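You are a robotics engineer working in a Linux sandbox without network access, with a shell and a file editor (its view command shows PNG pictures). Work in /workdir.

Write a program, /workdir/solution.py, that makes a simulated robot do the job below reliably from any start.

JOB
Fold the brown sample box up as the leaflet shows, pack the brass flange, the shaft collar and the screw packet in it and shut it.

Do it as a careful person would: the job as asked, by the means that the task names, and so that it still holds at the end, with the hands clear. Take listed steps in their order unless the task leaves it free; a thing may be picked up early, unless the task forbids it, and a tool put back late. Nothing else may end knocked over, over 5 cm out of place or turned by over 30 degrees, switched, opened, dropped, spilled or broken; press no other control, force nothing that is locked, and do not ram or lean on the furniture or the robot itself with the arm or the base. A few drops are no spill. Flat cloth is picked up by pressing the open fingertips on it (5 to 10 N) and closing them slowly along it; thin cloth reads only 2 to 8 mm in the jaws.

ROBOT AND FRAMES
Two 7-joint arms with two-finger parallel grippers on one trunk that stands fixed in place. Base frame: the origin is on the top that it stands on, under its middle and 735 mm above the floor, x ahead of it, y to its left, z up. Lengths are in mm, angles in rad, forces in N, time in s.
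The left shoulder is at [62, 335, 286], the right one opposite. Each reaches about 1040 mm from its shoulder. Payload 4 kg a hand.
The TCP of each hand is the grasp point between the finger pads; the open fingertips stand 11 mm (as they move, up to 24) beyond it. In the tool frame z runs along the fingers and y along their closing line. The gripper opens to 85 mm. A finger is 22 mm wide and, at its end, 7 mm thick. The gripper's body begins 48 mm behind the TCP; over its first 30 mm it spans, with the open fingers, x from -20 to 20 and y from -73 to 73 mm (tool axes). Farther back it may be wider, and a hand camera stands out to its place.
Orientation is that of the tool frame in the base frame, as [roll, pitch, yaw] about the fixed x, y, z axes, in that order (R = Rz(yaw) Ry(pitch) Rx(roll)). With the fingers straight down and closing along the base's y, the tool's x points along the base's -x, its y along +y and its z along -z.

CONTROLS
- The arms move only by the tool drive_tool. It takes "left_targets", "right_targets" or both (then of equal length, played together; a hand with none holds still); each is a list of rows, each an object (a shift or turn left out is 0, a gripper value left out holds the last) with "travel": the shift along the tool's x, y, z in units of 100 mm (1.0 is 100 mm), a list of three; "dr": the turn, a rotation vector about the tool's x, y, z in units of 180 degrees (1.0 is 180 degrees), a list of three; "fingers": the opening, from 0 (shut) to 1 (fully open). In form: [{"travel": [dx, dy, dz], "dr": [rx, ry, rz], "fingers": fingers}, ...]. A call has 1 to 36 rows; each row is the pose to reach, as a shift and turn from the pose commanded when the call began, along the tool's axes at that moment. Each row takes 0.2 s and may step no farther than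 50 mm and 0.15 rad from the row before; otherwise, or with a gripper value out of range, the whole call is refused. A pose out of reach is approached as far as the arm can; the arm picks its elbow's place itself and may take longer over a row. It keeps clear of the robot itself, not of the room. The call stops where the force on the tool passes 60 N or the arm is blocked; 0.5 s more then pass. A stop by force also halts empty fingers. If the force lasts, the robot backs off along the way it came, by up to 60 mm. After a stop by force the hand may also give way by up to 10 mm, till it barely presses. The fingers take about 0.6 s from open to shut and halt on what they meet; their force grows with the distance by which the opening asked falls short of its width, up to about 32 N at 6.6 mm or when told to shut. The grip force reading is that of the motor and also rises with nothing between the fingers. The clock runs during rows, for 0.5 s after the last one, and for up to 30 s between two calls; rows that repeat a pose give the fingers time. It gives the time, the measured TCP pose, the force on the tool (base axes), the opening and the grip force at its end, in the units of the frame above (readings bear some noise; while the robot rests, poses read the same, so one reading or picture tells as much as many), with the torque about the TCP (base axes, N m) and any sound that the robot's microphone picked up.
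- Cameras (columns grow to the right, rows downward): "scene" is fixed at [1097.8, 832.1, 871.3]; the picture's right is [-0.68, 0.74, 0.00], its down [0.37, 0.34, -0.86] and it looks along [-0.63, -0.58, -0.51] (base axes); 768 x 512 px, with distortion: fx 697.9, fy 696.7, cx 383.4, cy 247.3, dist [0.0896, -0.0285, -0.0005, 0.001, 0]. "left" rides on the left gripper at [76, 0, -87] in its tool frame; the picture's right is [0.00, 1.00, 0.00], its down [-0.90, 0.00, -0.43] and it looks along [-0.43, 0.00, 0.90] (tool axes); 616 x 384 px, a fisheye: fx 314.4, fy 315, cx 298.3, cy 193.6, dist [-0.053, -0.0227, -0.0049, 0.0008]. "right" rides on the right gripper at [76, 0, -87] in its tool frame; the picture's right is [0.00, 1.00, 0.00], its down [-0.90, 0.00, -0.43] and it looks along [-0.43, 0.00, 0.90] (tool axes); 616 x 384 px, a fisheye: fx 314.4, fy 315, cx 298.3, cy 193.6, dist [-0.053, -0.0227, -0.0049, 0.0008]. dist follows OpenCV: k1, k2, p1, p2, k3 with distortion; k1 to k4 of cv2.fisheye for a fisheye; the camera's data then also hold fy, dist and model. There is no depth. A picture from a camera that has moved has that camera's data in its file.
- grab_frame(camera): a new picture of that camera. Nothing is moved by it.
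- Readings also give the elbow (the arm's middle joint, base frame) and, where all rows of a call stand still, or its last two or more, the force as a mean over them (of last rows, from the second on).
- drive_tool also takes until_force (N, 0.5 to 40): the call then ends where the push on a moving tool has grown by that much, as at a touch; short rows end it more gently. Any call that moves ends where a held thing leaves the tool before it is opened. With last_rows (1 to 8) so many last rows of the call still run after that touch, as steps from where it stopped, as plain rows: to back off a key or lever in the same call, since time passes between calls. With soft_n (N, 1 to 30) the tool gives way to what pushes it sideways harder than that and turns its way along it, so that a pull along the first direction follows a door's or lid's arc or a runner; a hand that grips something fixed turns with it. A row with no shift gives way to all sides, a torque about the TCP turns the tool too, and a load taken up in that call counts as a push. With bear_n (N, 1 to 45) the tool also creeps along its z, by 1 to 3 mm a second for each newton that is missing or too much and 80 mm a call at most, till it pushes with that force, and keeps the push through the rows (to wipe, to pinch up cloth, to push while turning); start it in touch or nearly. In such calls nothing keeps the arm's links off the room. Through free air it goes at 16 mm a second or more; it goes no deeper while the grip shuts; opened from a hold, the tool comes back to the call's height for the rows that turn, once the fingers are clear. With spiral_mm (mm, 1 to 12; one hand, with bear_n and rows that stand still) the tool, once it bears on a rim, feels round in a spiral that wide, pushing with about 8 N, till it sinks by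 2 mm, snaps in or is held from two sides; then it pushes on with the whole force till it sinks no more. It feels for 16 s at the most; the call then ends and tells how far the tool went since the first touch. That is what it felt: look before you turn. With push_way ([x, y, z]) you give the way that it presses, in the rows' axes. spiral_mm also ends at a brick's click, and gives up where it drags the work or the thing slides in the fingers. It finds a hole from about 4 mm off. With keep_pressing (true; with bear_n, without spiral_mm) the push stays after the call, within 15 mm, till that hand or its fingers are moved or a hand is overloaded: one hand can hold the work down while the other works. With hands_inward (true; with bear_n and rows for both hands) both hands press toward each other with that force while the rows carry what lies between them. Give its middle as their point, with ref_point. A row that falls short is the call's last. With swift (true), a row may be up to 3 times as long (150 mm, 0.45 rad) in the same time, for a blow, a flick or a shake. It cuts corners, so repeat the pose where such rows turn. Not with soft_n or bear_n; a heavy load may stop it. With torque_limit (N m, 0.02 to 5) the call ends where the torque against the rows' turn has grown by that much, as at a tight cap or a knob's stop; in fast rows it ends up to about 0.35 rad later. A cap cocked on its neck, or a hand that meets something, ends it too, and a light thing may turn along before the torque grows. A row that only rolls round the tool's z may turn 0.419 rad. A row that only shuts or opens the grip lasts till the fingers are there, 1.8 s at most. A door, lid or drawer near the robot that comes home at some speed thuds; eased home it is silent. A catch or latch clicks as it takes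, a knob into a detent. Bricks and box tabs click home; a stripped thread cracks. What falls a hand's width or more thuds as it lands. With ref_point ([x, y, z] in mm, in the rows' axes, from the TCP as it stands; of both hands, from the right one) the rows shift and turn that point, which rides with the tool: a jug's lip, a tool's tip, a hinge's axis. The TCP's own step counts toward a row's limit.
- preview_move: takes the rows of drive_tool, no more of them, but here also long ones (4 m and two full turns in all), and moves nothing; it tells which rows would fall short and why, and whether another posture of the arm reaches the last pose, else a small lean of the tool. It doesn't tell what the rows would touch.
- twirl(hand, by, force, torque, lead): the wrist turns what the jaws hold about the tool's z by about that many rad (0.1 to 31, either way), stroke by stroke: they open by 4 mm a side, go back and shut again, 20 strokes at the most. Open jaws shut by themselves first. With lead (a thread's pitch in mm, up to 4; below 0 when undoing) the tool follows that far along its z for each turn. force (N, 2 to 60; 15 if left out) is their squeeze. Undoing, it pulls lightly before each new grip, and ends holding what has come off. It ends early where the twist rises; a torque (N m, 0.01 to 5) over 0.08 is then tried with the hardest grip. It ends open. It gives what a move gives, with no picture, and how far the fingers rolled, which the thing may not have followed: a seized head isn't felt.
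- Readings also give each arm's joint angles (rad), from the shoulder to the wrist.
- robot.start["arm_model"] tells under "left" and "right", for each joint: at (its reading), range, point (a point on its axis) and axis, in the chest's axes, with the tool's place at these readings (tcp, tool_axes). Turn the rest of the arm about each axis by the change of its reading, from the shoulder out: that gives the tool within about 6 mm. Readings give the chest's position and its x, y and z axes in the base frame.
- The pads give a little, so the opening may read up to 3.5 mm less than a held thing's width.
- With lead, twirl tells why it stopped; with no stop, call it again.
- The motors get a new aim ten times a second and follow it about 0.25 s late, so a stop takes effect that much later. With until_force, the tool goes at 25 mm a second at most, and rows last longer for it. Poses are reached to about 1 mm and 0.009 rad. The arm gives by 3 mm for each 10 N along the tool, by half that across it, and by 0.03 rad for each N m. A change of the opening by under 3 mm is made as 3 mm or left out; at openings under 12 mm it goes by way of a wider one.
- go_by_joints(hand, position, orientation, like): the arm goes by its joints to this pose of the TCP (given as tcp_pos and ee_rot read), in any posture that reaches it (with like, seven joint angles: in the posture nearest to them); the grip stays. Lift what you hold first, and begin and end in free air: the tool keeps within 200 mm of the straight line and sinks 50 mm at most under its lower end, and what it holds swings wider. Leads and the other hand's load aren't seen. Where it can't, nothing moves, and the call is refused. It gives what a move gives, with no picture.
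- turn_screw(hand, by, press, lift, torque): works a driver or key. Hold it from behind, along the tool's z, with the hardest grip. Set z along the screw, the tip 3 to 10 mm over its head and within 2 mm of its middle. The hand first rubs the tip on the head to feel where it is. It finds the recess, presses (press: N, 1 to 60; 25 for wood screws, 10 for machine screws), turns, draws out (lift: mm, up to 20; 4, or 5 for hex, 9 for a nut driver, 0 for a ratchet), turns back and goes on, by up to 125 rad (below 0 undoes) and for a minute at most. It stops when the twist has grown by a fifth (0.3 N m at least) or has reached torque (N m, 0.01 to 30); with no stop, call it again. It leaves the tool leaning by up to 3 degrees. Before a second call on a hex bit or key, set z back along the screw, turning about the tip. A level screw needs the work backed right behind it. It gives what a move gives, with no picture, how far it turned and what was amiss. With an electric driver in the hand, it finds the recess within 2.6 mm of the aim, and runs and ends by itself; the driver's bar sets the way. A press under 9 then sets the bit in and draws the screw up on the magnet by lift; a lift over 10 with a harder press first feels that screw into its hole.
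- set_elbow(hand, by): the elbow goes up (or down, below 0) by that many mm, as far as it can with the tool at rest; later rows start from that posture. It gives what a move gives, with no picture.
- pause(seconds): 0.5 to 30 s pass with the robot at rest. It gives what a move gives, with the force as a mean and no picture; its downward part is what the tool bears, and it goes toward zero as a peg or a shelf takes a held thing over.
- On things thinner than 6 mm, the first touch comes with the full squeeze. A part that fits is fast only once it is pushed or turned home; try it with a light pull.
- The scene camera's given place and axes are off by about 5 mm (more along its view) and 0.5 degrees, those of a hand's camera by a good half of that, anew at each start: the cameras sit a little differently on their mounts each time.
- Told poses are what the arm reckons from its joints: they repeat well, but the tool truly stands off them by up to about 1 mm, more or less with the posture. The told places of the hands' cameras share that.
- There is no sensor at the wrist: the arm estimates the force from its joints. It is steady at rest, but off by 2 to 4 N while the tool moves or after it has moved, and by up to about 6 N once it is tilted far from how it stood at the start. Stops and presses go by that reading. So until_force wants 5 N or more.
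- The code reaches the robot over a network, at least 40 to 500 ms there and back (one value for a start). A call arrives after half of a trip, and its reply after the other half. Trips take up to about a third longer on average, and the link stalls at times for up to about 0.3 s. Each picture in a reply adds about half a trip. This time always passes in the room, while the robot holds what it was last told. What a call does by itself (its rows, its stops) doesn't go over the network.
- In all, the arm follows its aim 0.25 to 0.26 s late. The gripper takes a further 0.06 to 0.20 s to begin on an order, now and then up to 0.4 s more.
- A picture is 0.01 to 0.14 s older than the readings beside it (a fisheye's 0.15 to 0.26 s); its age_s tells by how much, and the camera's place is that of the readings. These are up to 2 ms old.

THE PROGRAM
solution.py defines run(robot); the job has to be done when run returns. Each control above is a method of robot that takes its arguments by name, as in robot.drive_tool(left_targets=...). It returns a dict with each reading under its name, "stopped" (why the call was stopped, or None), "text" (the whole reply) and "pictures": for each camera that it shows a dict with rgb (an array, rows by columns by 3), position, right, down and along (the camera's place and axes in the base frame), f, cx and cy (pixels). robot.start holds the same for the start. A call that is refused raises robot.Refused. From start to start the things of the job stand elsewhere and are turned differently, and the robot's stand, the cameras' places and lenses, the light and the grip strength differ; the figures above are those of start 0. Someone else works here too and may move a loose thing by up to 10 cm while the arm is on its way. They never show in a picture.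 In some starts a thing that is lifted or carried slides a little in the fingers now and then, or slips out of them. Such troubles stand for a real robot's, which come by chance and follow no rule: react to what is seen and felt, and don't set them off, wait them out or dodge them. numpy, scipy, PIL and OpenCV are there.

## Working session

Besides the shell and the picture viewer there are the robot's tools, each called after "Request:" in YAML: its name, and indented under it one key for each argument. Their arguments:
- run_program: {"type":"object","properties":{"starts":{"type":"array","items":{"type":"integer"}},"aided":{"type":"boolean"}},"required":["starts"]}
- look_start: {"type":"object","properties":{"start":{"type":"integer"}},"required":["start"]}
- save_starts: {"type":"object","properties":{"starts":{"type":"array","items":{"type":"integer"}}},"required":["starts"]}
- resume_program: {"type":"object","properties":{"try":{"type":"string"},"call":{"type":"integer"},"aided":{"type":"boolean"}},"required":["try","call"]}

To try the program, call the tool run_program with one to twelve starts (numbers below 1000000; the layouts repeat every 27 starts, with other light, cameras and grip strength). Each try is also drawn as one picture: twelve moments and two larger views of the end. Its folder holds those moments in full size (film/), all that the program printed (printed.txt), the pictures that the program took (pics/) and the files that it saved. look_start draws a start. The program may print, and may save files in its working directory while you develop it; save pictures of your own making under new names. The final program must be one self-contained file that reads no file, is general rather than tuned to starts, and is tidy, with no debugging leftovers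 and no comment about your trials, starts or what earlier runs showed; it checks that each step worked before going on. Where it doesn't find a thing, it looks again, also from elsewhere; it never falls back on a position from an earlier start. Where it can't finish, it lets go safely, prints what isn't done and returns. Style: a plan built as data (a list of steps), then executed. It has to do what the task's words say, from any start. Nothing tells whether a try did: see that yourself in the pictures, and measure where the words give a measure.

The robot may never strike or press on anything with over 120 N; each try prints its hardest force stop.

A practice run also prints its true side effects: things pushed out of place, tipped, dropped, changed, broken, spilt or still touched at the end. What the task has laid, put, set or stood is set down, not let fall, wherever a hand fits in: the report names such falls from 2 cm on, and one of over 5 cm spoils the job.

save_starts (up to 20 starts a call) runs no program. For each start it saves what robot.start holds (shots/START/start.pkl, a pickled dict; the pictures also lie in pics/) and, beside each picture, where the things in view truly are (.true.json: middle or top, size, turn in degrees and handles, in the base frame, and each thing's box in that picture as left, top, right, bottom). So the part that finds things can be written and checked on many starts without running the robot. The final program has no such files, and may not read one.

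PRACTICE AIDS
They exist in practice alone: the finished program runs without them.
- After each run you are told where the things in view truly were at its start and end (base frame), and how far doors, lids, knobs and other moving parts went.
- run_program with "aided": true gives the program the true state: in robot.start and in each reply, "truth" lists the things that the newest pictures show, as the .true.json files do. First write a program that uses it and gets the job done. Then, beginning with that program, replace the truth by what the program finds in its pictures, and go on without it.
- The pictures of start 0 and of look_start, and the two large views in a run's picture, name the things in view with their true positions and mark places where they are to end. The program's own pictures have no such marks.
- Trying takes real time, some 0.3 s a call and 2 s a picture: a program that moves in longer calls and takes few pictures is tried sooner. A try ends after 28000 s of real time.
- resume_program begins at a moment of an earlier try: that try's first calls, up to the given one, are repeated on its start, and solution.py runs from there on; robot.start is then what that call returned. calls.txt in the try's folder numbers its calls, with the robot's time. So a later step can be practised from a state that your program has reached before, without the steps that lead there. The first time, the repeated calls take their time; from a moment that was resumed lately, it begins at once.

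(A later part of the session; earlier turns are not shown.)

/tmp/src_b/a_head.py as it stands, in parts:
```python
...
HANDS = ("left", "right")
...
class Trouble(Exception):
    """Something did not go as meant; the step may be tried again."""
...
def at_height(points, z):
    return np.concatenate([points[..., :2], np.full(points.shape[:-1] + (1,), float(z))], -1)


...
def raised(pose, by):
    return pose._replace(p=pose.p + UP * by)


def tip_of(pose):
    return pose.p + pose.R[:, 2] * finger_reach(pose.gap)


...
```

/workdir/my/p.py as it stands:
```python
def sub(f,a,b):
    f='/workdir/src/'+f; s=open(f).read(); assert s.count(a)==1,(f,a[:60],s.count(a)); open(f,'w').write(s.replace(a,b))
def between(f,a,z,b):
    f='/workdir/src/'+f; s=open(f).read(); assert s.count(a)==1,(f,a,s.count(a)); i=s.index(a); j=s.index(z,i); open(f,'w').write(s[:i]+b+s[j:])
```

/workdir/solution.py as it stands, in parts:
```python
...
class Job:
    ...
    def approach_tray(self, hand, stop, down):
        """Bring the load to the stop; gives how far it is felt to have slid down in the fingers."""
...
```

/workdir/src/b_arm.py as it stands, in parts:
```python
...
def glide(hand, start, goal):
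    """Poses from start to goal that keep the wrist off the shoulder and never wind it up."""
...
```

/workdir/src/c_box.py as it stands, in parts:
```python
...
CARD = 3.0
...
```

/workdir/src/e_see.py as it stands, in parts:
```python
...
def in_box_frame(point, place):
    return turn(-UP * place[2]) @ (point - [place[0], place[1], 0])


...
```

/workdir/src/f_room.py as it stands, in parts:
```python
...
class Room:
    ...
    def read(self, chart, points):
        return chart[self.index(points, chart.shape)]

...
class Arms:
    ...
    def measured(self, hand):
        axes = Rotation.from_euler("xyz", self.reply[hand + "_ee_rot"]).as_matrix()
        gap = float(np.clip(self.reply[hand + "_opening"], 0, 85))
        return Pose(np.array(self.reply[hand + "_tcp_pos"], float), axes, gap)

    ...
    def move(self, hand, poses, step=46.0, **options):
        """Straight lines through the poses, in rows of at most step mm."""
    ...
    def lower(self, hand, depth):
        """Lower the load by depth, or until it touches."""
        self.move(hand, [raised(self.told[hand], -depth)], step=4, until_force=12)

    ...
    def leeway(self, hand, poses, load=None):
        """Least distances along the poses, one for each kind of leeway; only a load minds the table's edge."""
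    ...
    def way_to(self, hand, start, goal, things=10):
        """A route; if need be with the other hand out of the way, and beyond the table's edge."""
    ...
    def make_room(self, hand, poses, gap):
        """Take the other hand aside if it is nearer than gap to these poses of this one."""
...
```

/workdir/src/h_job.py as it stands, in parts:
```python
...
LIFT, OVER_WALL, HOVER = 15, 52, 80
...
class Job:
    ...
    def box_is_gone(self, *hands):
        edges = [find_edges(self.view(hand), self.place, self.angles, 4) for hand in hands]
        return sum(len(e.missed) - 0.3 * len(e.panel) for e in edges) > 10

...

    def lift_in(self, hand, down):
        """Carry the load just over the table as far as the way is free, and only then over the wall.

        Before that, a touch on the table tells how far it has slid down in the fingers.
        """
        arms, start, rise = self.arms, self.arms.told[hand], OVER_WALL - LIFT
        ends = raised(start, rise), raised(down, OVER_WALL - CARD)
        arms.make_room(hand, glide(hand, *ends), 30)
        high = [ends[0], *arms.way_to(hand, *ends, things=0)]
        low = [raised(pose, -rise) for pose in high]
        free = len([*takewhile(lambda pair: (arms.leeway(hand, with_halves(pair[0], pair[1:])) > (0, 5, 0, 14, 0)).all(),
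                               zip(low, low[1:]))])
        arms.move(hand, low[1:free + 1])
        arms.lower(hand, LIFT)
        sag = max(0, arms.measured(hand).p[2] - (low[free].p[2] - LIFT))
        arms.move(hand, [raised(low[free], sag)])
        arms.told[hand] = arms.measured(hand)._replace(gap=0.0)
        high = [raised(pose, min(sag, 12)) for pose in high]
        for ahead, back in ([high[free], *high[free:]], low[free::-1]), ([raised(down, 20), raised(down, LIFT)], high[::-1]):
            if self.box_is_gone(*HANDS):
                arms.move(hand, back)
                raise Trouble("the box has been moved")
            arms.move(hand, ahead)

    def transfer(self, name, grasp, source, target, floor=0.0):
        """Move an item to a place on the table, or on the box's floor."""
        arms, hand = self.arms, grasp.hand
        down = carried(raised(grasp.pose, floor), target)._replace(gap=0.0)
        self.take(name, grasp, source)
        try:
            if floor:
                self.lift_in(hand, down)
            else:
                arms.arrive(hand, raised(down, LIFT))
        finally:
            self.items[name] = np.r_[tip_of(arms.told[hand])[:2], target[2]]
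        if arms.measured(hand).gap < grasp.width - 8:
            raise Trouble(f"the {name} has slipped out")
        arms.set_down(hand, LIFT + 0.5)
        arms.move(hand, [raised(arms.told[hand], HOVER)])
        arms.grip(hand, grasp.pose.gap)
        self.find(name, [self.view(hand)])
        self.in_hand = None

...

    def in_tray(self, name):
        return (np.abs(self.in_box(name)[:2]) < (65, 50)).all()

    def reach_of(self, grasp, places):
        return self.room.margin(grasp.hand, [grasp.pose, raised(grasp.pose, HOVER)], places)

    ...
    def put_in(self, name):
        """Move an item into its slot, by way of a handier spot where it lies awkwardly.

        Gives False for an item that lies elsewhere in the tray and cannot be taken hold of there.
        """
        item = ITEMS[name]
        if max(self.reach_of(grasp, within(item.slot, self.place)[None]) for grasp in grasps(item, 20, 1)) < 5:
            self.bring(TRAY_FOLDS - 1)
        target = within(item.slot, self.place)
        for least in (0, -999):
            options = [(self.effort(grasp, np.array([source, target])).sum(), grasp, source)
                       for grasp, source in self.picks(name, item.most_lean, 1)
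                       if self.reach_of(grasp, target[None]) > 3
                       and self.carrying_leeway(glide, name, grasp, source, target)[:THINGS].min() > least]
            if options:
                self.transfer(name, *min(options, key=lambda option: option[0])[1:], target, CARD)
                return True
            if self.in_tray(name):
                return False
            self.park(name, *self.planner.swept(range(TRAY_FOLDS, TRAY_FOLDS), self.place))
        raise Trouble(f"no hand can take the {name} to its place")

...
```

```bash
cd /workdir; python - <<'E'
exec(open('/workdir/my/p.py').read())
between('h_job.py','    def lift_in(self','    def transfer(self','''    def approach_tray(self, hand, high):
        """Take the load, just over the table, to under the last free one of these poses outside the tray.

        Gives that pose's number, and how far a touch on the table shows the load to have slid in the fingers.
        """
        arms = self.arms
        low = [raised(pose, LIFT - OVER_WALL) for pose in high]
        outside = takewhile(lambda pose: not self.in_tray(tip_of(pose), 20), low)
        last = max([0] + [i for i, pose in enumerate(outside) if (arms.leeway(hand, [pose]) > (0, 5, 0, 12, 0)).all()])
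        route = arms.route(hand, low[0], [low[last]])
        if not route or max(pose.p[2] for pose in route) > high[0].p[2]:
            last, route = 0, []
        arms.move(hand, route)
        arms.lower(hand, LIFT)
        sag = np.clip(arms.measured(hand).p[2] - (low[last].p[2] - LIFT), 0, 12)
        arms.move(hand, [raised(low[last], sag)])
        arms.told[hand] = arms.measured(hand)._replace(gap=0.0)
        return last, sag

    def lift_in(self, hand, down):
        """Lift the load only as much as the wall asks, and only while the box is seen to be there."""
        arms, ends = self.arms, (raised(self.arms.told[hand], OVER_WALL - LIFT), raised(down, OVER_WALL - CARD))
        arms.make_room(hand, glide(hand, *ends), 30)
        high = [ends[0], *arms.way_to(hand, *ends, things=0)]
        last, sag = self.approach_tray(hand, high)
        high = [raised(pose, sag) for pose in high]
        for ahead, back in (([high[last], *high[last:]], high[last::-1]),
                            ([raised(down, 20), raised(down, LIFT)], high[::-1])):
            if self.box_is_gone(*HANDS):
                arms.move(hand, back[:1] + back)
                raise Trouble("the box has been moved")
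            arms.move(hand, ahead)

''')
between('h_job.py','    def in_tray(self, name):','    def reach_of','''    def in_tray(self, spot, beyond=0):
        return (np.abs(in_box_frame(at_height(spot, 0), self.place)[:2]) - beyond < (65, 50)).all()

''')
sub('h_job.py','if self.in_tray(name):','if self.in_tray(self.items[name]):')
E
grep -n "in_tray" src/h_job.py; (python my/mock.py 15 2 12 18 22 26 3 4 5 6 8 9 10 > /tmp/m1.txt 2>&1 &) ; timeout 570 python my/mock.py 7 0 1 11 13 14 16 > /tmp/m2.txt 2>&1; cat /tmp/m1.txt /tmp/m2.txt | sed 's/lean//g; s/  */ /g; s/\[ /[/g'
```

```text
307:        outside = takewhile(lambda pose: not self.in_tray(tip_of(pose), 20), low)
358:    def in_tray(self, spot, beyond=0):
483:            if self.in_tray(self.items[name]):
15: <col l 40 [410 340]> <fla l 40 [210 -180]> shove 15 drag [-20 -25] slide [260 60 20] slide [240 100 30] <fla r 20 box>@[189 -40 29]@[190 91 66] <col l 0 box>@[318 209 20]@[267 135 58] <pac r 20 box>@[161 -42 22]@[255 72 59] slide [120 80 -80] (2s) | high 66 311 2383 91 46s
2: <col l 10 [410 340]> <fla l 40 [170 -160]> drag [20 -20] slide [260 60 20] slide [220 80 40] <fla r 20 box>@[166 -44 29]@[172 62 66] <col l 0 box>@[295 183 21]@[241 120 58] <pac l 0 [350 0]> <pac l 0 box>@[318 16 18]@[235 61 55] slide [120 100 -120] | high 66 305 2304 91 66s
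12: <fla l 0 [310 180]> <col l 20 [410 140]> drag [163 106] (2s) drag [107 70] drag [52 34] slide [260 -60 160] <fla l 0 box>@[300 28 25]@[292 -89 62] <col l 0 box>@[312 39 20]@[214 -61 58] <pac r 30 [390 -220]> (9s) <pac r 0 box>@[355 -167 18]@[268 -37 55] slide [260 160 -180] | high 306 316 2411 92 51s
18: <col l 0 [410 340]> <fla l 20 [50 160]> <pac r 50 [-30 -180]> drag [-7 -8] shove 4 drag [0 0] drag [0 0] drag [0 0] drag [0 0] drag [0 0] slide [260 60 20] <fla l 20 box>@[126 100 29]@[209 59 66] <col l 0 box>@[334 177 20]@[293 90 58] <pac l 0 box>@[159 -41 18]@[268 37 55] (4s) slide [280 180 -180] | high 66 351 2506 100 80s
22: <col l 10 [410 340]> drag [28 12] slide [260 60 20] <fla l 30 box> (4s)@[117 118 30]@[210 60 67] <col l 0 box>@[334 177 20]@[293 90 58] <pac l 20 box> (2s)@[192 -82 22]@[270 30 59] (2s) slide [280 160 -180] | high 68 278 2173 84 63s
7: <col r 10 [250 -220]> <pac l 30 [250 500]> drag [33 34] slide [200 160 -10] slide [220 20 10] <fla r 30 box> (3s)@[115 -115 30]@[171 28 67] <col r 10 box>@[279 -88 22]@[261 44 59] <pac l 10 [250 500]> <pac l 10 box> (2s)@[218 130 25]@[224 -7 56] slide [120 -100 -60] | high 68 307 2311 91 52s
0: <fla r 30 [230 -320]> <pac l 40 [250 500]> drag [11 -28] slide [200 40 80] slide [220 20 10] <fla r 20 box>@[191 -111 29]@[170 28 66] <col r 20 box>@[275 -94 24]@[264 45 61] <pac l 10 [250 500]> <pac l 10 box> (3s)@[218 130 25]@[224 -7 56] slide [120 -100 -60] | high 66 307 2283 91 40s
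1: <col r 10 [250 -220]> <pac l 20 [250 500]> drag [65 4] slide [200 160 -10] slide [220 20 10] <fla r 30 box>@[134 -113 30]@[171 28 67] <col r 10 box>@[279 -88 22]@[261 44 59] <pac l 10 [250 500]> <pac l 10 box> (3s) (2s)@[271 145 22]@[224 -7 56] slide [120 -100 -60] | high 68 307 2299 91 51s
11: <pac l 40 [230 500]> drag [24 15] slide [200 160 -10] slide [220 20 10] <fla r 20 box> (2s)@[118 -71 29]@[170 28 66] <col r 20 box>@[283 -84 24]@[264 45 61] <pac l 20 [250 500]> <pac l 10 box> (2s)@[218 130 25]@[224 -7 56] slide [120 -100 -60] | high 66 299 2281 89 75s
13: <pac l 40 [110 -140]> <fla r 10 [250 -220]> slide [200 160 -10] slide [220 20 10] <fla r 10 box>@[216 -117 26]@[173 29 63] <col r 30 box>@[229 -99 26]@[264 45 63] <pac r 20 box>@[145 -109 22]@[225 -10 59] slide [120 -100 -60] | high 64 290 2168 87 51s
14: <col r 20 [210 -240]> slide [220 0 90] slide [220 20 10] <fla r 10 box>@[230 -99 26]@[173 29 63] <col r 20 box>@[284 -80 24]@[264 45 61] <pac l 40 [250 500]> <pac l 10 box> (2s)@[271 145 22]@[224 -7 56] slide [120 -100 -60] | high 64 289 2077 87 51s
16: <fla r 20 [250 -220]> drag [51 -82] drag [16 -25] slide [220 20 10] <fla r 10 box>@[216 -117 26]@[173 29 63] <col l 0 box>@[124 -86 21]@[258 44 58] <pac l 30 [250 -120]> <pac r 0 box>@[242 -87 18]@[224 -3 55] slide [120 -100 -60] | high 64 297 2186 88 51s
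```

```bash
cd /workdir; ls; ls src my; wc -l src/*.py; cat /tmp/m1.txt | tail -60; ps aux | grep mock | head
```

```text
my
pics
runs
shots
solution.py
src
start0
my:
a.png
b.png
cam.py
clear.py
e1.py
e10.py
e11.py
e12.py
e13.py
e14.py
e15.py
e16.py
e17.py
e18.py
e19.py
e2.py
e20.py
e21.py
e22.py
e23.py
e3.py
e4.py
e5.py
e6.py
e7.py
e8.py
e9.py
kin.py
l.sh
last.sh
ld.py
leaf1.png
lg.sh
lib0.py
m1.png
m2.png
m3.png
mk.sh
mock.py
mont.py
off.py
ops.py
ov.py
p.py
patch.py
pl.py
sum.sh
t1.py
t10.py
t11.py
t12.py
t13.py
t14.py
t15.py
t16.py
t17.py
t18.py
t2.py
t20.py
t21.py
t22.py
t23.py
t24.py
t25.py
t26.py
t27.py
t28.py
t29.py
t3.py
t30.py
t31.py
t32.py
t33.py
t34.py
t35.py
t36.py
t37.py
t38.py
t4.py
t5.py
t6.py
t7.py
t8.py
t9.py
top.py
true_all.txt
vw.py

src:
a_head.py
b_arm.py
c_box.py
d_folds.py
dev.py
e_see.py
f_room.py
g_plan.py
h_job.py
i_run.py
s1.py
x1.py
x2.py
   114 src/a_head.py
   118 src/b_arm.py
    79 src/c_box.py
   240 src/d_folds.py
   159 src/dev.py
   304 src/e_see.py
   296 src/f_room.py
   158 src/g_plan.py
   525 src/h_job.py
    22 src/i_run.py
    12 src/s1.py
    10 src/x1.py
     8 src/x2.py
  2045 total
15: <col l lean40 [410 340]> <fla l lean40 [ 210 -180]> shove 15 drag [-20 -25] slide [260  60  20] slide [240 100  30] <fla r lean20 box>@[189 -40  29]@[190  91  66] <col l lean0 box>@[318 209  20]@[267 135  58] <pac r lean20 box>@[161 -42  22]@[255  72  59] slide [120  80 -80] (2s) | high 66 311 2383 91 46s
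2: <col l lean10 [410 340]> <fla l lean40 [ 170 -160]> drag [ 20 -20] slide [260  60  20] slide [220  80  40] <fla r lean20 box>@[166 -44  29]@[172  62  66] <col l lean0 box>@[295 183  21]@[241 120  58] <pac l lean0 [350   0]> <pac l lean0 box>@[318  16  18]@[235  61  55] slide [ 120  100 -120] | high 66 305 2304 91 66s
12: <fla l lean0 [310 180]> <col l lean20 [410 140]> drag [163 106] (2s) drag [107  70] drag [52 34] slide [260 -60 160] <fla l lean0 box>@[300  28  25]@[292 -89  62] <col l lean0 box>@[312  39  20]@[214 -61  58] <pac r lean30 [ 390 -220]> (9s) <pac r lean0 box>@[ 355 -167   18]@[268 -37  55] slide [ 260  160 -180] | high 306 316 2411 92 51s
18: <col l lean0 [410 340]> <fla l lean20 [ 50 160]> <pac r lean50 [ -30 -180]> drag [-7 -8] shove 4 drag [0 0] drag [0 0] drag [0 0] drag [0 0] drag [0 0] slide [260  60  20] <fla l lean20 box>@[126 100  29]@[209  59  66] <col l lean0 box>@[334 177  20]@[293  90  58] <pac l lean0 box>@[159 -41  18]@[268  37  55] (4s) slide [ 280  180 -180] | high 66 351 2506 100 80s
22: <col l lean10 [410 340]> drag [28 12] slide [260  60  20] <fla l lean30 box> (4s)@[117 118  30]@[210  60  67] <col l lean0 box>@[334 177  20]@[293  90  58] <pac l lean20 box> (2s)@[192 -82  22]@[270  30  59] (2s) slide [ 280  160 -180] | high 68 278 2173 84 63s
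26: <col l lean20 [410 340]> <fla l lean30 [ 10 180]> (5s) slide [260  60  20] <fla l lean20 box>@[121 102  29]@[209  59  66] <col l lean0 box>@[334 177  20]@[293  90  58] <pac l lean0 box>@[160 -24  18]@[268  37  55] (2s) slide [ 260  180 -180] | high 116 277 2143 84 71s
agent    13490  0.0  0.0   4320  2636 ?        S    17:32   0:00 grep mock
```

```bash
cd /workdir/src; cat a_head.py b_arm.py c_box.py
```

```text
"""Fold the brown sample box, pack the flange, the collar and the screw packet, and shut it.

Lengths are in mm, angles in degrees. The box frame has its origin under the middle of the box's
floor, x toward one side wall and y toward the lid. Every fold is written down as hand strokes in
that frame; the box is then placed where both arms can make these strokes.
"""
import re
from collections import namedtuple
from itertools import product, takewhile

import cv2
import numpy as np
from scipy import ndimage, sparse
from scipy.optimize import least_squares
from scipy.sparse.csgraph import dijkstra
from scipy.spatial.transform import Rotation

HANDS = ("left", "right")
OTHER = {"left": "right", "right": "left"}
SIDE = {"left": 1, "right": -1}
UP = np.array([0.0, 0.0, 1.0])


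class Trouble(Exception):
    """Something did not go as meant; the step may be tried again."""


# ---------------------------------------------------------------------------------- geometry

Pose = namedtuple("Pose", "p R gap")  # TCP, tool axes, opening of the fingers


def sin(deg):
    return np.sin(np.radians(deg))


def cos(deg):
    return np.cos(np.radians(deg))


def wrap(deg):
    return (deg + 180) % 360 - 180


def heading(deg):
    return np.stack([cos(deg), sin(deg), np.zeros_like(deg, float)], -1)


def azimuth(v):
    return np.degrees(np.arctan2(v[..., 1], v[..., 0]))


def dot(a, b):
    return np.einsum("...i,...i->...", a, b)


def norm(v):
    return np.sqrt(dot(v, v))


def turn(vector):
    """Rotation matrix of a rotation vector in degrees."""
    return Rotation.from_rotvec(np.radians(vector)).as_matrix()


def placed(points, place):
    """Box-frame points (n, 3) in the base frame, for one place (x, y, yaw) or an array of them."""
    place = np.asarray(place, float)
    yaw = place[..., 2]
    axes = np.stack([heading(yaw), heading(yaw + 90), UP + 0 * place, place * (1, 1, 0)], -2)
    return np.c_[points, np.ones(len(points))] @ axes


def at_height(points, z):
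    return np.concatenate([points[..., :2], np.full(points.shape[:-1] + (1,), float(z))], -1)


def carried(pose, place):
    """A box-frame pose in the base frame."""
    return Pose(placed([pose.p], place)[0], turn(UP * place[2]) @ pose.R, pose.gap)


def aim(camera, toward=0.0, lean=0.0):
    """Tool axes with the fingers down, the camera to one side and the wrist leaning to another."""
    upright = np.column_stack([heading(camera), heading(camera - 90), -UP])
    return turn(heading(toward + 90) * lean) @ upright


def finger_reach(gap):
    """How far the fingertips stand beyond the TCP."""
    return 24 - 13 * (gap / 85) ** 2.2


def tip(x, y, z, R, edge=(0, 0), gap=0.0):
    """The pose that puts a point of the fingertips' end plane (edge: its tool x, y) at x, y, z."""
    return Pose(np.array([x, y, z], float) - R @ [edge[0], edge[1], finger_reach(gap)], R, gap)


def raised(pose, by):
    return pose._replace(p=pose.p + UP * by)


def tip_of(pose):
    return pose.p + pose.R[:, 2] * finger_reach(pose.gap)


def mirrored(pose):
    flip = np.diag([-1.0, 1, 1])
    return Pose(flip @ pose.p, flip @ pose.R @ np.diag([1.0, -1, 1]), pose.gap)


def grid(*axes):
    return np.stack(np.meshgrid(*axes, indexing="ij"), -1).astype(float)


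# -------------------------------------------------------------------------------------- arms

SHOULDER = {"left": np.array([60.0, 330, 286]), "right": np.array([60.0, -330, 286])}
UPPER_ARM, FOREARM, WRIST_TO_TCP, LINK = 421.0, 314.0, 309.5, 52.0
NEAREST_WRIST, FARTHEST_WRIST, MOST_ROLL = 252.0, 700.0, 155.0
OVERHEAD = 320.0  # a hand this high passes over everything on the table


def wrist_of(pose):
    return pose.p - WRIST_TO_TCP * pose.R[:, 2]


def forearm_of(hand, wrist):
    """Direction from the raised elbow to the wrist, and the elbow's axis."""
    span = wrist - SHOULDER[hand]
    length = norm(span)
    bend = np.arccos(np.clip((FOREARM**2 + length**2 - UPPER_ARM**2) / (2 * FOREARM * length), -1, 1))
    slope = (np.arcsin(span[..., 2] / length) - bend)[..., None]
    return np.cos(slope) * heading(azimuth(span)) + np.sin(slope) * UP, heading(azimuth(span) + 90)


def least_radius(wrist_height):
    """How far out a wrist this high must be for the upper arm to lean forward."""
    under_elbow = SHOULDER["left"][2] + UPPER_ARM - 3 - wrist_height
    return 46 + np.sqrt(np.maximum(FOREARM**2 - under_elbow**2, 0))


def reach_margin(hand, wrist, camera, fingers):
    """How far (about in mm) the arm stays from its limits; camera, fingers: the tool's x and z."""
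    span = wrist - SHOULDER[hand]
    length = norm(span)
    along, axis = forearm_of(hand, wrist)
    outward = np.cross(along, axis)
    straight = camera - (dot(camera, along) / (1 + dot(fingers, along)))[..., None] * (along + fingers)
    twist = np.degrees(np.arctan2(dot(straight, axis), dot(straight, outward)))
    bend = np.degrees(np.arccos(np.clip(dot(fingers, along), -1, 1)))
    swivel = np.degrees(np.arctan2(-dot(fingers, axis), np.abs(dot(fingers, outward))))
    roll = np.maximum(np.abs(twist), np.abs(twist - swivel * np.minimum(1, bend / 20)))
    return np.min([length - NEAREST_WRIST, FARTHEST_WRIST - length, MOST_ROLL - roll, 108 - bend,
                   160 - np.abs(azimuth(span)), norm(span[..., :2]) - least_radius(wrist[..., 2]) + 15], 0)


def hand_balls(pose):
    """Balls (x, y, z, radius) that cover the hand up to the wrist."""
    half, end = pose.gap / 2, finger_reach(pose.gap)
    balls = [(0, 0, -62, 26), (0, 0, -105, 39), (0, 0, -150, 41), (0, 0, -200, 41), (0, 0, -250, 44),
             (0, 0, -WRIST_TO_TCP, 58), (-40, 0, -101, 23), (80, 0, -101, 26), (48, 0, -112, 15)]
    for s in (-1, 1):
        balls += [(0, s * (half + 3), end - 8, 10), (0, s * (half + 4), end - 25, 12),
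                  (0, s * (half + 13), end - 46, 20), (0, s * (41 + half / 4), -50, 24),
                  (57, s * 22, -153, 26)]
    balls = np.array(balls, float)
    balls[:, :3] = pose.p + balls[:, :3] @ pose.R.T
    return balls


def arm_balls(hand, pose):
    wrist = wrist_of(pose)
    elbow = wrist - FOREARM * forearm_of(hand, wrist)[0]
    links = np.r_[np.linspace(wrist, elbow, 7)[1:], np.linspace(elbow, SHOULDER[hand], 8)[1:-1]]
    return np.r_[hand_balls(pose), np.c_[links, np.full(len(links), LINK)]]


def ball_gap(a, b):
    return (norm(a[:, None, :3] - b[:, :3]) - a[:, None, 3] - b[:, 3]).min()


def posture(hand, pose):
    """A pose as the wrist's x and y from the shoulder, the TCP's z, the roll and two leans."""
    span = wrist_of(pose) - SHOULDER[hand]
    tilt = np.cross(-UP, pose.R[:, 2])
    tilt *= np.degrees(np.arccos(np.clip(-pose.R[2, 2], -1, 1))) / max(norm(tilt), 1e-9)
    camera = azimuth((turn(-tilt) @ pose.R)[:, 0])
    return np.r_[span[:2], pose.p[2], wrap(camera - azimuth(span)), (turn(-UP * camera) @ tilt)[:2]]


def posed(hand, numbers, gap, radius=280):
    """The pose of a posture, with the wrist kept at least radius off the shoulder."""
    R = turn(UP * (azimuth(numbers) + numbers[3])) @ turn([*numbers[4:], 0]) @ aim(0)
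    radius = max(norm(numbers[:2]), radius, least_radius(numbers[2] - WRIST_TO_TCP * R[2, 2]))
    wrist = SHOULDER[hand] + radius * heading(azimuth(numbers))
    return Pose(at_height(wrist + WRIST_TO_TCP * R[:, 2], numbers[2]), R, gap)


def glide(hand, start, goal):
    """Poses from start to goal that keep the wrist off the shoulder and never wind it up."""
    a, b = posture(hand, start), posture(hand, goal)
    swing, radius = azimuth(b) - azimuth(a), min(norm(a[:2]), norm(b[:2]), 280)
    if abs(swing) > 120:
        midway = posed(hand, np.r_[heading(azimuth(a) + swing / 2)[:2], (a + b)[2:] / 2], goal.gap, radius)
        return glide(hand, start, midway) + glide(hand, midway, goal)
    length = max(norm((b - a)[:3]) + abs(swing), 5.6 * (abs(swing + b[3] - a[3]) + norm((b - a)[4:])))
    return [posed(hand, row, goal.gap, radius) for row in np.linspace(a, b, int(length / 42) + 2)[1:-1]] + [goal]


def with_halves(start, poses):
    """The poses after start and those halfway between them, so that no thin wall is missed."""
    return [pose for a, b in zip([start, *poses], poses) for pose in (b._replace(p=(a.p + b.p) / 2), b)]


def over_the_top(hand, start, goal):
    a, b = (posed(hand, posture(hand, raised(pose, OVERHEAD + 5 - pose.p[2])), goal.gap) for pose in (start, goal))
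    return glide(hand, start, a) + glide(hand, a, b) + glide(hand, b, goal)


def upright(hand, bearing, z, roll, radius=0):
    """A pose with open fingers pointing down, at this bearing from the shoulder."""
    radius = max(radius, least_radius(z + WRIST_TO_TCP))
    return Pose(at_height(SHOULDER[hand] + radius * heading(bearing), z), aim(bearing + roll), 85.0)


def bearing_of(hand, pose):
    return azimuth(wrist_of(pose) - SHOULDER[hand])


def roll_of(hand, pose):
    return wrap(azimuth(pose.R[:, 0]) - bearing_of(hand, pose))

# ----------------------------------------------------------------------------------- the box

Panel = namedtuple("Panel", "parent hinge out outline")  # out: the way it lies from its crease


def strip(y0, y1, half0, half1):
    return [(-half0, y0), (half0, y0), (half1, y1), (-half1, y1)]


def box_panels():
    panels = {
        "floor": Panel(None, (0, 0), 0, strip(-61.5, 61.5, 76.5, 76.5)),
        "front wall": Panel("floor", (0, -61.5), -90, strip(-61.5, -106.5, 76.5, 76.5)),
        "wall top": Panel("front wall", (0, -106.5), -90, strip(-106.5, -113, 74, 74)),
        "inner wall": Panel("wall top", (0, -113), -90, strip(-113, -157, 73, 72)),
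        "back wall": Panel("floor", (0, 61.5), 90, strip(61.5, 106.5, 76.5, 76.5)),
        "lid": Panel("back wall", (0, 106.5), 90, strip(106.5, 219.5, 72.5, 72.5)),
        "lid flap": Panel("lid", (0, 219.5), 90, strip(219.5, 257, 66.5, 56)),
    }
    paired = {
        "side": Panel("floor", (76.5, 0), 0, [(76.5, -58.5), (121, -58.5), (121, 58.5), (76.5, 58.5)]),
        "front ear": Panel("side", (99, -58.5), -90,
                           [(79.5, -58.5), (119.5, -58.5), (119.5, -99), (109.5, -117), (79.5, -117)]),
        "back ear": Panel("side", (99, 58.5), 90,
                          [(79.5, 58.5), (119.5, 58.5), (119.5, 93), (109.5, 111), (79.5, 111)]),
        "lid wing": Panel("lid", (72.5, 176), 0, [(72.5, 113), (80, 115), (92, 126), (102, 140),
                                                  (109, 154), (109, 198), (72.5, 213)]),
        "tab": Panel("inner wall", (41, -157), -90, [(25, -157), (58, -157), (58, -160), (25, -160)]),
    }
    for (side, s), (name, p) in product((("right ", 1), ("left ", -1)), paired.items()):
        panels[side + name] = Panel(side + p.parent if p.parent in paired else p.parent,
                                    (s * p.hinge[0], p.hinge[1]), p.out if s > 0 else 180 - p.out,
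                                    [(s * x, y) for x, y in p.outline])
    return panels


PANELS = box_panels()
CARD = 3.0
BLANK_MIDDLE = (0, 35, 0)


def panel_frames(angles):
    """For each panel, the matrix (3, 4) that takes its flat points to their folded places."""
    frames = {}
    for name, panel in PANELS.items():
        own = np.eye(4)
        if angles.get(name):
            pivot = np.array([*panel.hinge, CARD / 2])
            own[:3, :3] = turn(heading(panel.out - 90) * angles[name])
            own[:3, 3] = pivot - own[:3, :3] @ pivot
        frames[name] = frames[panel.parent] @ own if panel.parent else own[:3]
    return frames


def part_way(old, new, part):
    return {name: old.get(name, 0) + (angle - old.get(name, 0)) * part for name, angle in new.items()}


def rim(name, spacing, z):
    """Points round a flat panel (homogeneous), and the directions of the edges they lie on."""
    corners = np.array(PANELS[name].outline, float)
    points, ways = [], []
    for a, b in zip(corners, np.roll(corners, -1, 0)):
        count = int(norm(b - a) / spacing + 0.5)
        points += [[*(a + (b - a) * (i + 0.5) / count), z, 1] for i in range(count)]
        ways += [[*(b - a) / norm(b - a), 0, 0]] * count
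    return np.reshape(points, (-1, 4)), np.reshape(ways, (-1, 4))


def slab(name):
    return np.array([(x, y, z, 1) for x, y in PANELS[name].outline for z in (0, CARD)])


def box_points(angles, spacing=28):
    """A sparse cloud over the edges of all panels, in the box frame."""
    return np.vstack([np.r_[slab(name)[::2], rim(name, spacing, 0)[0]] @ frame.T
                      for name, frame in panel_frames(angles).items()])
```

```bash
cd /workdir/src; cat d_folds.py
```

```text
# --------------------------------------------------------------------------------- the folds

# role: "hold" or "work"; press: N that the hand keeps bearing down with; dwell: s of rest after it;
# seeks_slots: left out once both tabs have clicked home
Stroke = namedtuple("Stroke", "role poses step press dwell seeks_slots", defaults=(46.0, 0, 0, False))
# ways: alternative lists of strokes; angles: what creases rest at afterwards; least: what will do
Fold = namedtuple("Fold", "name ways angles least")
# how far a holding fingertip must stay from the wall that its hand leans over, by the camera's side
WALL_ROOM = {90: 64, -90: 64, 180: 42}


def swung(hinge, out, angle, radius, off):
    """The point of a panel at this angle that lies radius from the crease and off its middle."""
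    along, up = radius * cos(angle) - off * sin(angle), radius * sin(angle) + off * cos(angle)
    return np.array([*hinge, CARD / 2]) + along * heading(out) + up * UP


def poses_of(way, role):
    return [pose for stroke in way if stroke.role == role for pose in stroke.poses]


def flipped(way):
    return [stroke._replace(poses=[mirrored(pose) for pose in stroke.poses]) for stroke in way]


def usable(ways):
    """Those ways in which the working hand stays off the holding one."""
    def apart(way):
        holder = next(hand_balls(stroke.poses[-1]) for stroke in way if stroke.press)
        return all(ball_gap(holder, hand_balls(pose)) > 0 for pose in poses_of(way, "work"))

    return [way for way in ways if apart(way)]


def corner_drop(R):
    """How far the lowest corner of the shut fingertips lies under their middle."""
    return 11 * abs(R[2, 0]) + 7 * abs(R[2, 1])


def held(x, y, z, R, work, edge=(0, 0), force=30):
    """The working strokes, with the other hand pressing the box down at x, y, z meanwhile."""
    near = tip(x, y, z + 5 + corner_drop(R), R, edge)
    return [Stroke("hold", [raised(near, by) for by in (88, 50, 22, 8, 2, 0)], press=force), *work,
            Stroke("hold", [raised(near, 10), raised(near, 88)])]


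def landing(at, hover=100):
    """Down to the table, ever more slowly; at(z) gives the pose."""
    return Stroke("work", [at(z) for z in (hover, 40, 12, 4, 1.5, -0.7)])


def crease_ways(hinge, out, length, peak, dwell, across, aside):
    """Catch a flat panel by its edge, roll it up and over to peak, so that it rests upright.

    A first small lift leaves the edge off the table, so that the second catch has a better hold.
    The holding hand keeps off a wall that stands across mm from the crease; where it turns its
    broad side to that, it stands aside of the working one. Both hands may lean along the crease.
    """
    radius, ways = length - 6.5, []
    for tilt, camera in product((0, 13, -13), (90, -90, 180)):
        lean = turn(heading(out) * tilt)
        R = lean @ aim(out)

        def at(angle, radius, off):
            return tip(*swung(hinge, out, angle, radius, off) + UP * 7 * abs(sin(tilt)), R, (-11, 0))

        down = landing(lambda z: at(0, length + 8, z - CARD / 2))
        push = Stroke("work", [at(0, radius, -2.2)], step=3)
        arc = [at(a, radius - np.interp(a, (0, 12, 24, 48), (1, 3, 3, 0)), -2) for a in range(6, 91, 6)]
        work = [down, push, Stroke("work", [*arc[:6], at(15, length + 8, -2), *down.poses[-3:]]),
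                push, Stroke("work", arc),
                Stroke("work", [at(a, radius - 2, -1.5) for a in np.linspace(103, peak, 6)], dwell=dwell),
                Stroke("work", [at(a, radius - 2, -1.5) for a in np.linspace(peak - 12, 62, 7)]
                       + [at(0, radius, 65), at(0, radius, 100)])]
        spot = np.array([*hinge, CARD]) - (across - WALL_ROOM[camera]) * heading(out)
        spot += aside * sin(camera) * heading(out + 90)
        ways.append(held(*spot, lean @ aim(out + camera, out + 180, 17), work, force=38))
    return usable(ways)


def ear_ways(end):
    """Sweep an ear of the right side inward, then squeeze it against that side; end: its y sign."""
    ways = []
    for camera, holder_camera, tilt in product((-90, 90), (180, 90, -90), (0, 13, -13)):
        R = aim(camera)

        def at(x, y, z, gap):
            return tip(x + gap / 2, end * y, z, R, gap=gap)

        def swept(angle):
            along, across = heading(angle + 90)[:2], heading(angle)[:2]
            corners = np.array([(0, 11), (0, -11), (-7, 11), (-7, -11), (-13, 8), (-13, -8)])
            depth = -corners @ across
            touch = np.average(corners, 0, np.exp(depth - depth.max()))
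            x, y = ((76.5, 58.5) + (44 - max(0, angle - 60) / 10 - touch @ along) * along
                    + (CARD / 2 + depth.max()) * across)
            return at(x, y, np.interp(angle, (-10, 20), (5, 9)), 51 * np.clip((angle - 30) / 60, 0, 1))

        work = [Stroke("work", [at(140, 86, z, 0) for z in (100, 60, 30, 12, 6)] + [swept(-40), swept(-25)]),
                Stroke("work", [swept(angle) for angle in (-15, -10, -5, 0, 5, 10, 15, *range(20, 131, 10))]),
                Stroke("work", [at(66, 34.5, 10, 12)] * 4),
                Stroke("work", [at(58, 34.5, 10, 20)] * 2 + [at(55, 34.5, z, 20) for z in (30, 45, 60, 100)])]
        holder = turn(heading(0) * tilt) @ aim(holder_camera, 180, 17)
        ways.append(held(WALL_ROOM[holder_camera] - 76.5, 0, CARD, holder, work, force=15))
    return usable(ways)


def front_held(work, cameras):
    return usable([held(WALL_ROOM[camera] - 76.5, 26, CARD, aim(camera, 170, 18), work) for camera in cameras])


def front_wall_ways():
    """Roll the inner wall up by its edge, pinch it and draw the front wall upright by it."""
    def edge(angle, radius, off=-2.2):
        return tip(*swung((42, -110), -90, angle, radius, off), aim(-90), (-11, 0))

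    def pinch(y, z, gap):
        return tip(35, y + gap / 2, z, aim(0), gap=gap)

    def drawn(angle, gap=0):
        return pinch(-61 - 45 * cos(angle) - gap / 2, 24.5 + 45 * sin(angle), gap)

    work = [landing(lambda z: edge(0, 57, z - CARD / 2)),
            Stroke("work", [edge(0, 47)], step=3),
            Stroke("work", [edge(a, max(43, 47 - a / 5)) for a in range(7, 71, 7)]),
            Stroke("work", [edge(70, 66), edge(0, 50, 80), pinch(-166, 75, 60), pinch(-166, 20, 60),
                            pinch(-166, 8, 60)]),
            Stroke("work", [pinch(-150, 14, 55), pinch(-138, 22, 48), pinch(-124, 30, 36),
                            pinch(-110, 34, 22)] + [pinch(-107, 34, 0)] * 3),
            Stroke("work", [drawn(a) for a in (20, 30, 40, 50, 60, 70, 80, 90, 93)], dwell=20),
            Stroke("work", [drawn(a) for a in (90, 80, 70, 60)] + [drawn(60, 20)] * 3
                   + [pinch(-100, 125, 30)])]
    ways = front_held(work, (90, -90, 180))
    return ways + [flipped(way) for way in ways]


def inner_wall_ways():
    """Push the inner wall over and down and close the fingers on both walls.

    The other hand then presses on top, while the fingers work the tabs to and fro over their slots.
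    """
    def at(y, z, gap, lean=0):
        """y, z: the inner fingertip."""
        return tip(50, y, z, aim(0, -90, lean), (0, -gap / 2), gap)

    def pinch(gap, z=9):
        return [at(gap / 2 - 58.5, z, gap)] * 3

    over = [[(-125, 125, 0, 25)] + [(y, 64, 0, 25) for y in (-120, -100, -82, -64, -47)],
            [(-47, 64, gap, 25) for gap in (14, 28, 42, 48)],
            [(-45, 60, 45, 28), (-39, 55, 37, 30), (-32, 51, 32, 25)],
            [(-31, 46, 32, 22), (-32, 40, 29.5, 14)],
            [(-34, 33, 27, 6), (-36, 26, 26, 0), (-36, 18, 26, 0), (-36, 10, 26, 0)],
            [(-42, 10.5, 20, 0), (-48, 12, 14, 0), (-53, 13, 9, 0)]]
    work = [Stroke("work", [at(*row) for row in part]) for part in over] + [Stroke("work", pinch(0, 13))]
    feeling = [Stroke("work", poses, seeks_slots=True)
               for poses in (pinch(13) * 2, [at(y, 9, 16) for y in np.linspace(-50, -57, 14)],
                             *map(pinch, (0, 12, 0, 14)))]
    ways = []
    for way in front_held(work, (90, -90)):
        R = turn(heading(90) * -6) @ way[0].poses[0].R
        top = [tip(-48, -58, z, R) for z in (90, 62, 56, 53)]
        ways.append([*way, Stroke("hold", top, press=42), *feeling,
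                     Stroke("work", [*pinch(26), *pinch(26, 100)]), Stroke("hold", [raised(top[0], 10)])])
    return ways + [flipped(way) for way in ways]


def on_front_wall(y, z, lean=8):
    return tip(-32, y, z, turn(heading(90) * -10) @ aim(-90, -90, lean), (-11, 0))


def tray_held(work):
    return held(-32, -56, 48, on_front_wall(0, 0, 15).R, work, (-11, 0))


def lid_crease_ways():
    """Hook the lid under its flap and swing it upright; the stiffer back wall stays down."""
    def edge(angle, radius, off=-2):
        return tip(*swung((10, 106.5), 90, angle, radius, off), aim(-90, 90, np.clip(angle, 0, 8)), (11, 0))

    way = tray_held([landing(lambda z: edge(0, np.interp(z, (0, 12), (121, 135)), z - CARD / 2)),
                     Stroke("work", [edge(0, 114), edge(1.5, 111.5)]
                            + [edge(a, 111) for a in (4, 8, 14, *range(20, 91, 10), 97)], dwell=10),
                     Stroke("work", [edge(a, 111.5) for a in (85, 70, 55, 45)] + [edge(33, 130), edge(50, 175)])])
    return [way, flipped(way)]


def lid_ways():
    """Push the back wall up and lower the lid, while the other hand tucks the flap in.

    The flap is left short of square, so that it springs against the front wall and holds the lid.
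    """
    def behind(y, z):
        """Leaning so far aside that the camera passes the flap."""
        return tip(56, y, z, aim(-90, 0, 21), (11, 0))

    def on_top(y, z):
        return tip(30, y, z, aim(-90, 0, 15), (11, 0))

    def under_crease(angle):
        """Pressed against the lid's crease from just below; higher up, the lid would bend instead."""
        return behind(63 + 45 * cos(angle) - np.interp(angle, (25, 50), (6, 2)), max(1.8, 45 * sin(angle) - 3.5))

    raising = [Stroke("work", [behind(215, z) for z in (130, 70, 30, 8)]
                      + [behind(170, 8), behind(130, 6), behind(118, 3), behind(112, 1.8)]),
               Stroke("work", [under_crease(0)], step=3),
               Stroke("work", [under_crease(a) for a in range(10, 91, 5)], dwell=10),
               Stroke("work", [behind(61, 51), behind(54, 56), behind(45, 61), behind(35, 66)], step=4)]
    shutting = [Stroke("hold", [on_front_wall(-58, 62, 15), on_front_wall(-100, 75), on_front_wall(-105, 100)]),
                Stroke("hold", [on_front_wall(-100, 64)]),
                Stroke("work", [on_top(20, 73), on_top(0, 82), on_top(0, 78)]),
                Stroke("hold", [on_front_wall(-80, 62), on_front_wall(-62, 55), on_front_wall(-48, 53)], step=7),
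                Stroke("work", [on_top(-2, 72), on_top(-4, 64)]),
                Stroke("hold", [on_front_wall(-75, 58), on_front_wall(-85, 100)]),
                Stroke("work", [on_top(-8, 56), on_top(-10, 51), on_top(-10, 48.5)], dwell=20),
                Stroke("work", [on_top(-10, 54), on_top(-10, 64), on_top(-10, 170)], dwell=5)]
    way = tray_held(raising)[:-1] + shutting
    return [way, flipped(way)]


def both_sides(name, ways, angles, least):
    return [Fold(side + name, own_ways, {side + part: angle for part, angle in angles.items()}, {side + name: least})
            for side, own_ways in (("right ", ways), ("left ", [flipped(way) for way in ways]))]


FOLDS = [
    *both_sides("side", crease_ways((76.5, 0), 0, 44.5, 161, 25, 153, 44),
                {"side": 92, "front ear": -28, "back ear": -28}, 87),
    *both_sides("front ear", ear_ways(-1), {"front ear": 89}, 70),
    *both_sides("back ear", ear_ways(1), {"back ear": 89}, 70),
    Fold("front wall", front_wall_ways(), {"front wall": 51, "wall top": 15, "inner wall": 12}, {"front wall": 35}),
    Fold("inner wall", inner_wall_ways(), {"front wall": 90, "wall top": 92, "inner wall": 88},
         {"front wall": 84, "inner wall": 75}),
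    *both_sides("lid wing", crease_ways((72.5, 172), 0, 36.5, 171, 1, 153, 40), {"lid wing": 94}, 86),
    Fold("lid flap", crease_ways((0, 219.5), 90, 37.5, 140, 0, 160, 0), {"lid flap": 69}, {"lid flap": 58}),
    Fold("lid's crease", lid_crease_ways(), {"lid": 48}, {"lid": 35}),
    Fold("lid", lid_ways(), {"back wall": 87, "lid": 93, "lid flap": 86}, {"back wall": 80, "lid": 84}),
]
TRAY_FOLDS = 8  # these make the open tray; the others shut it
```

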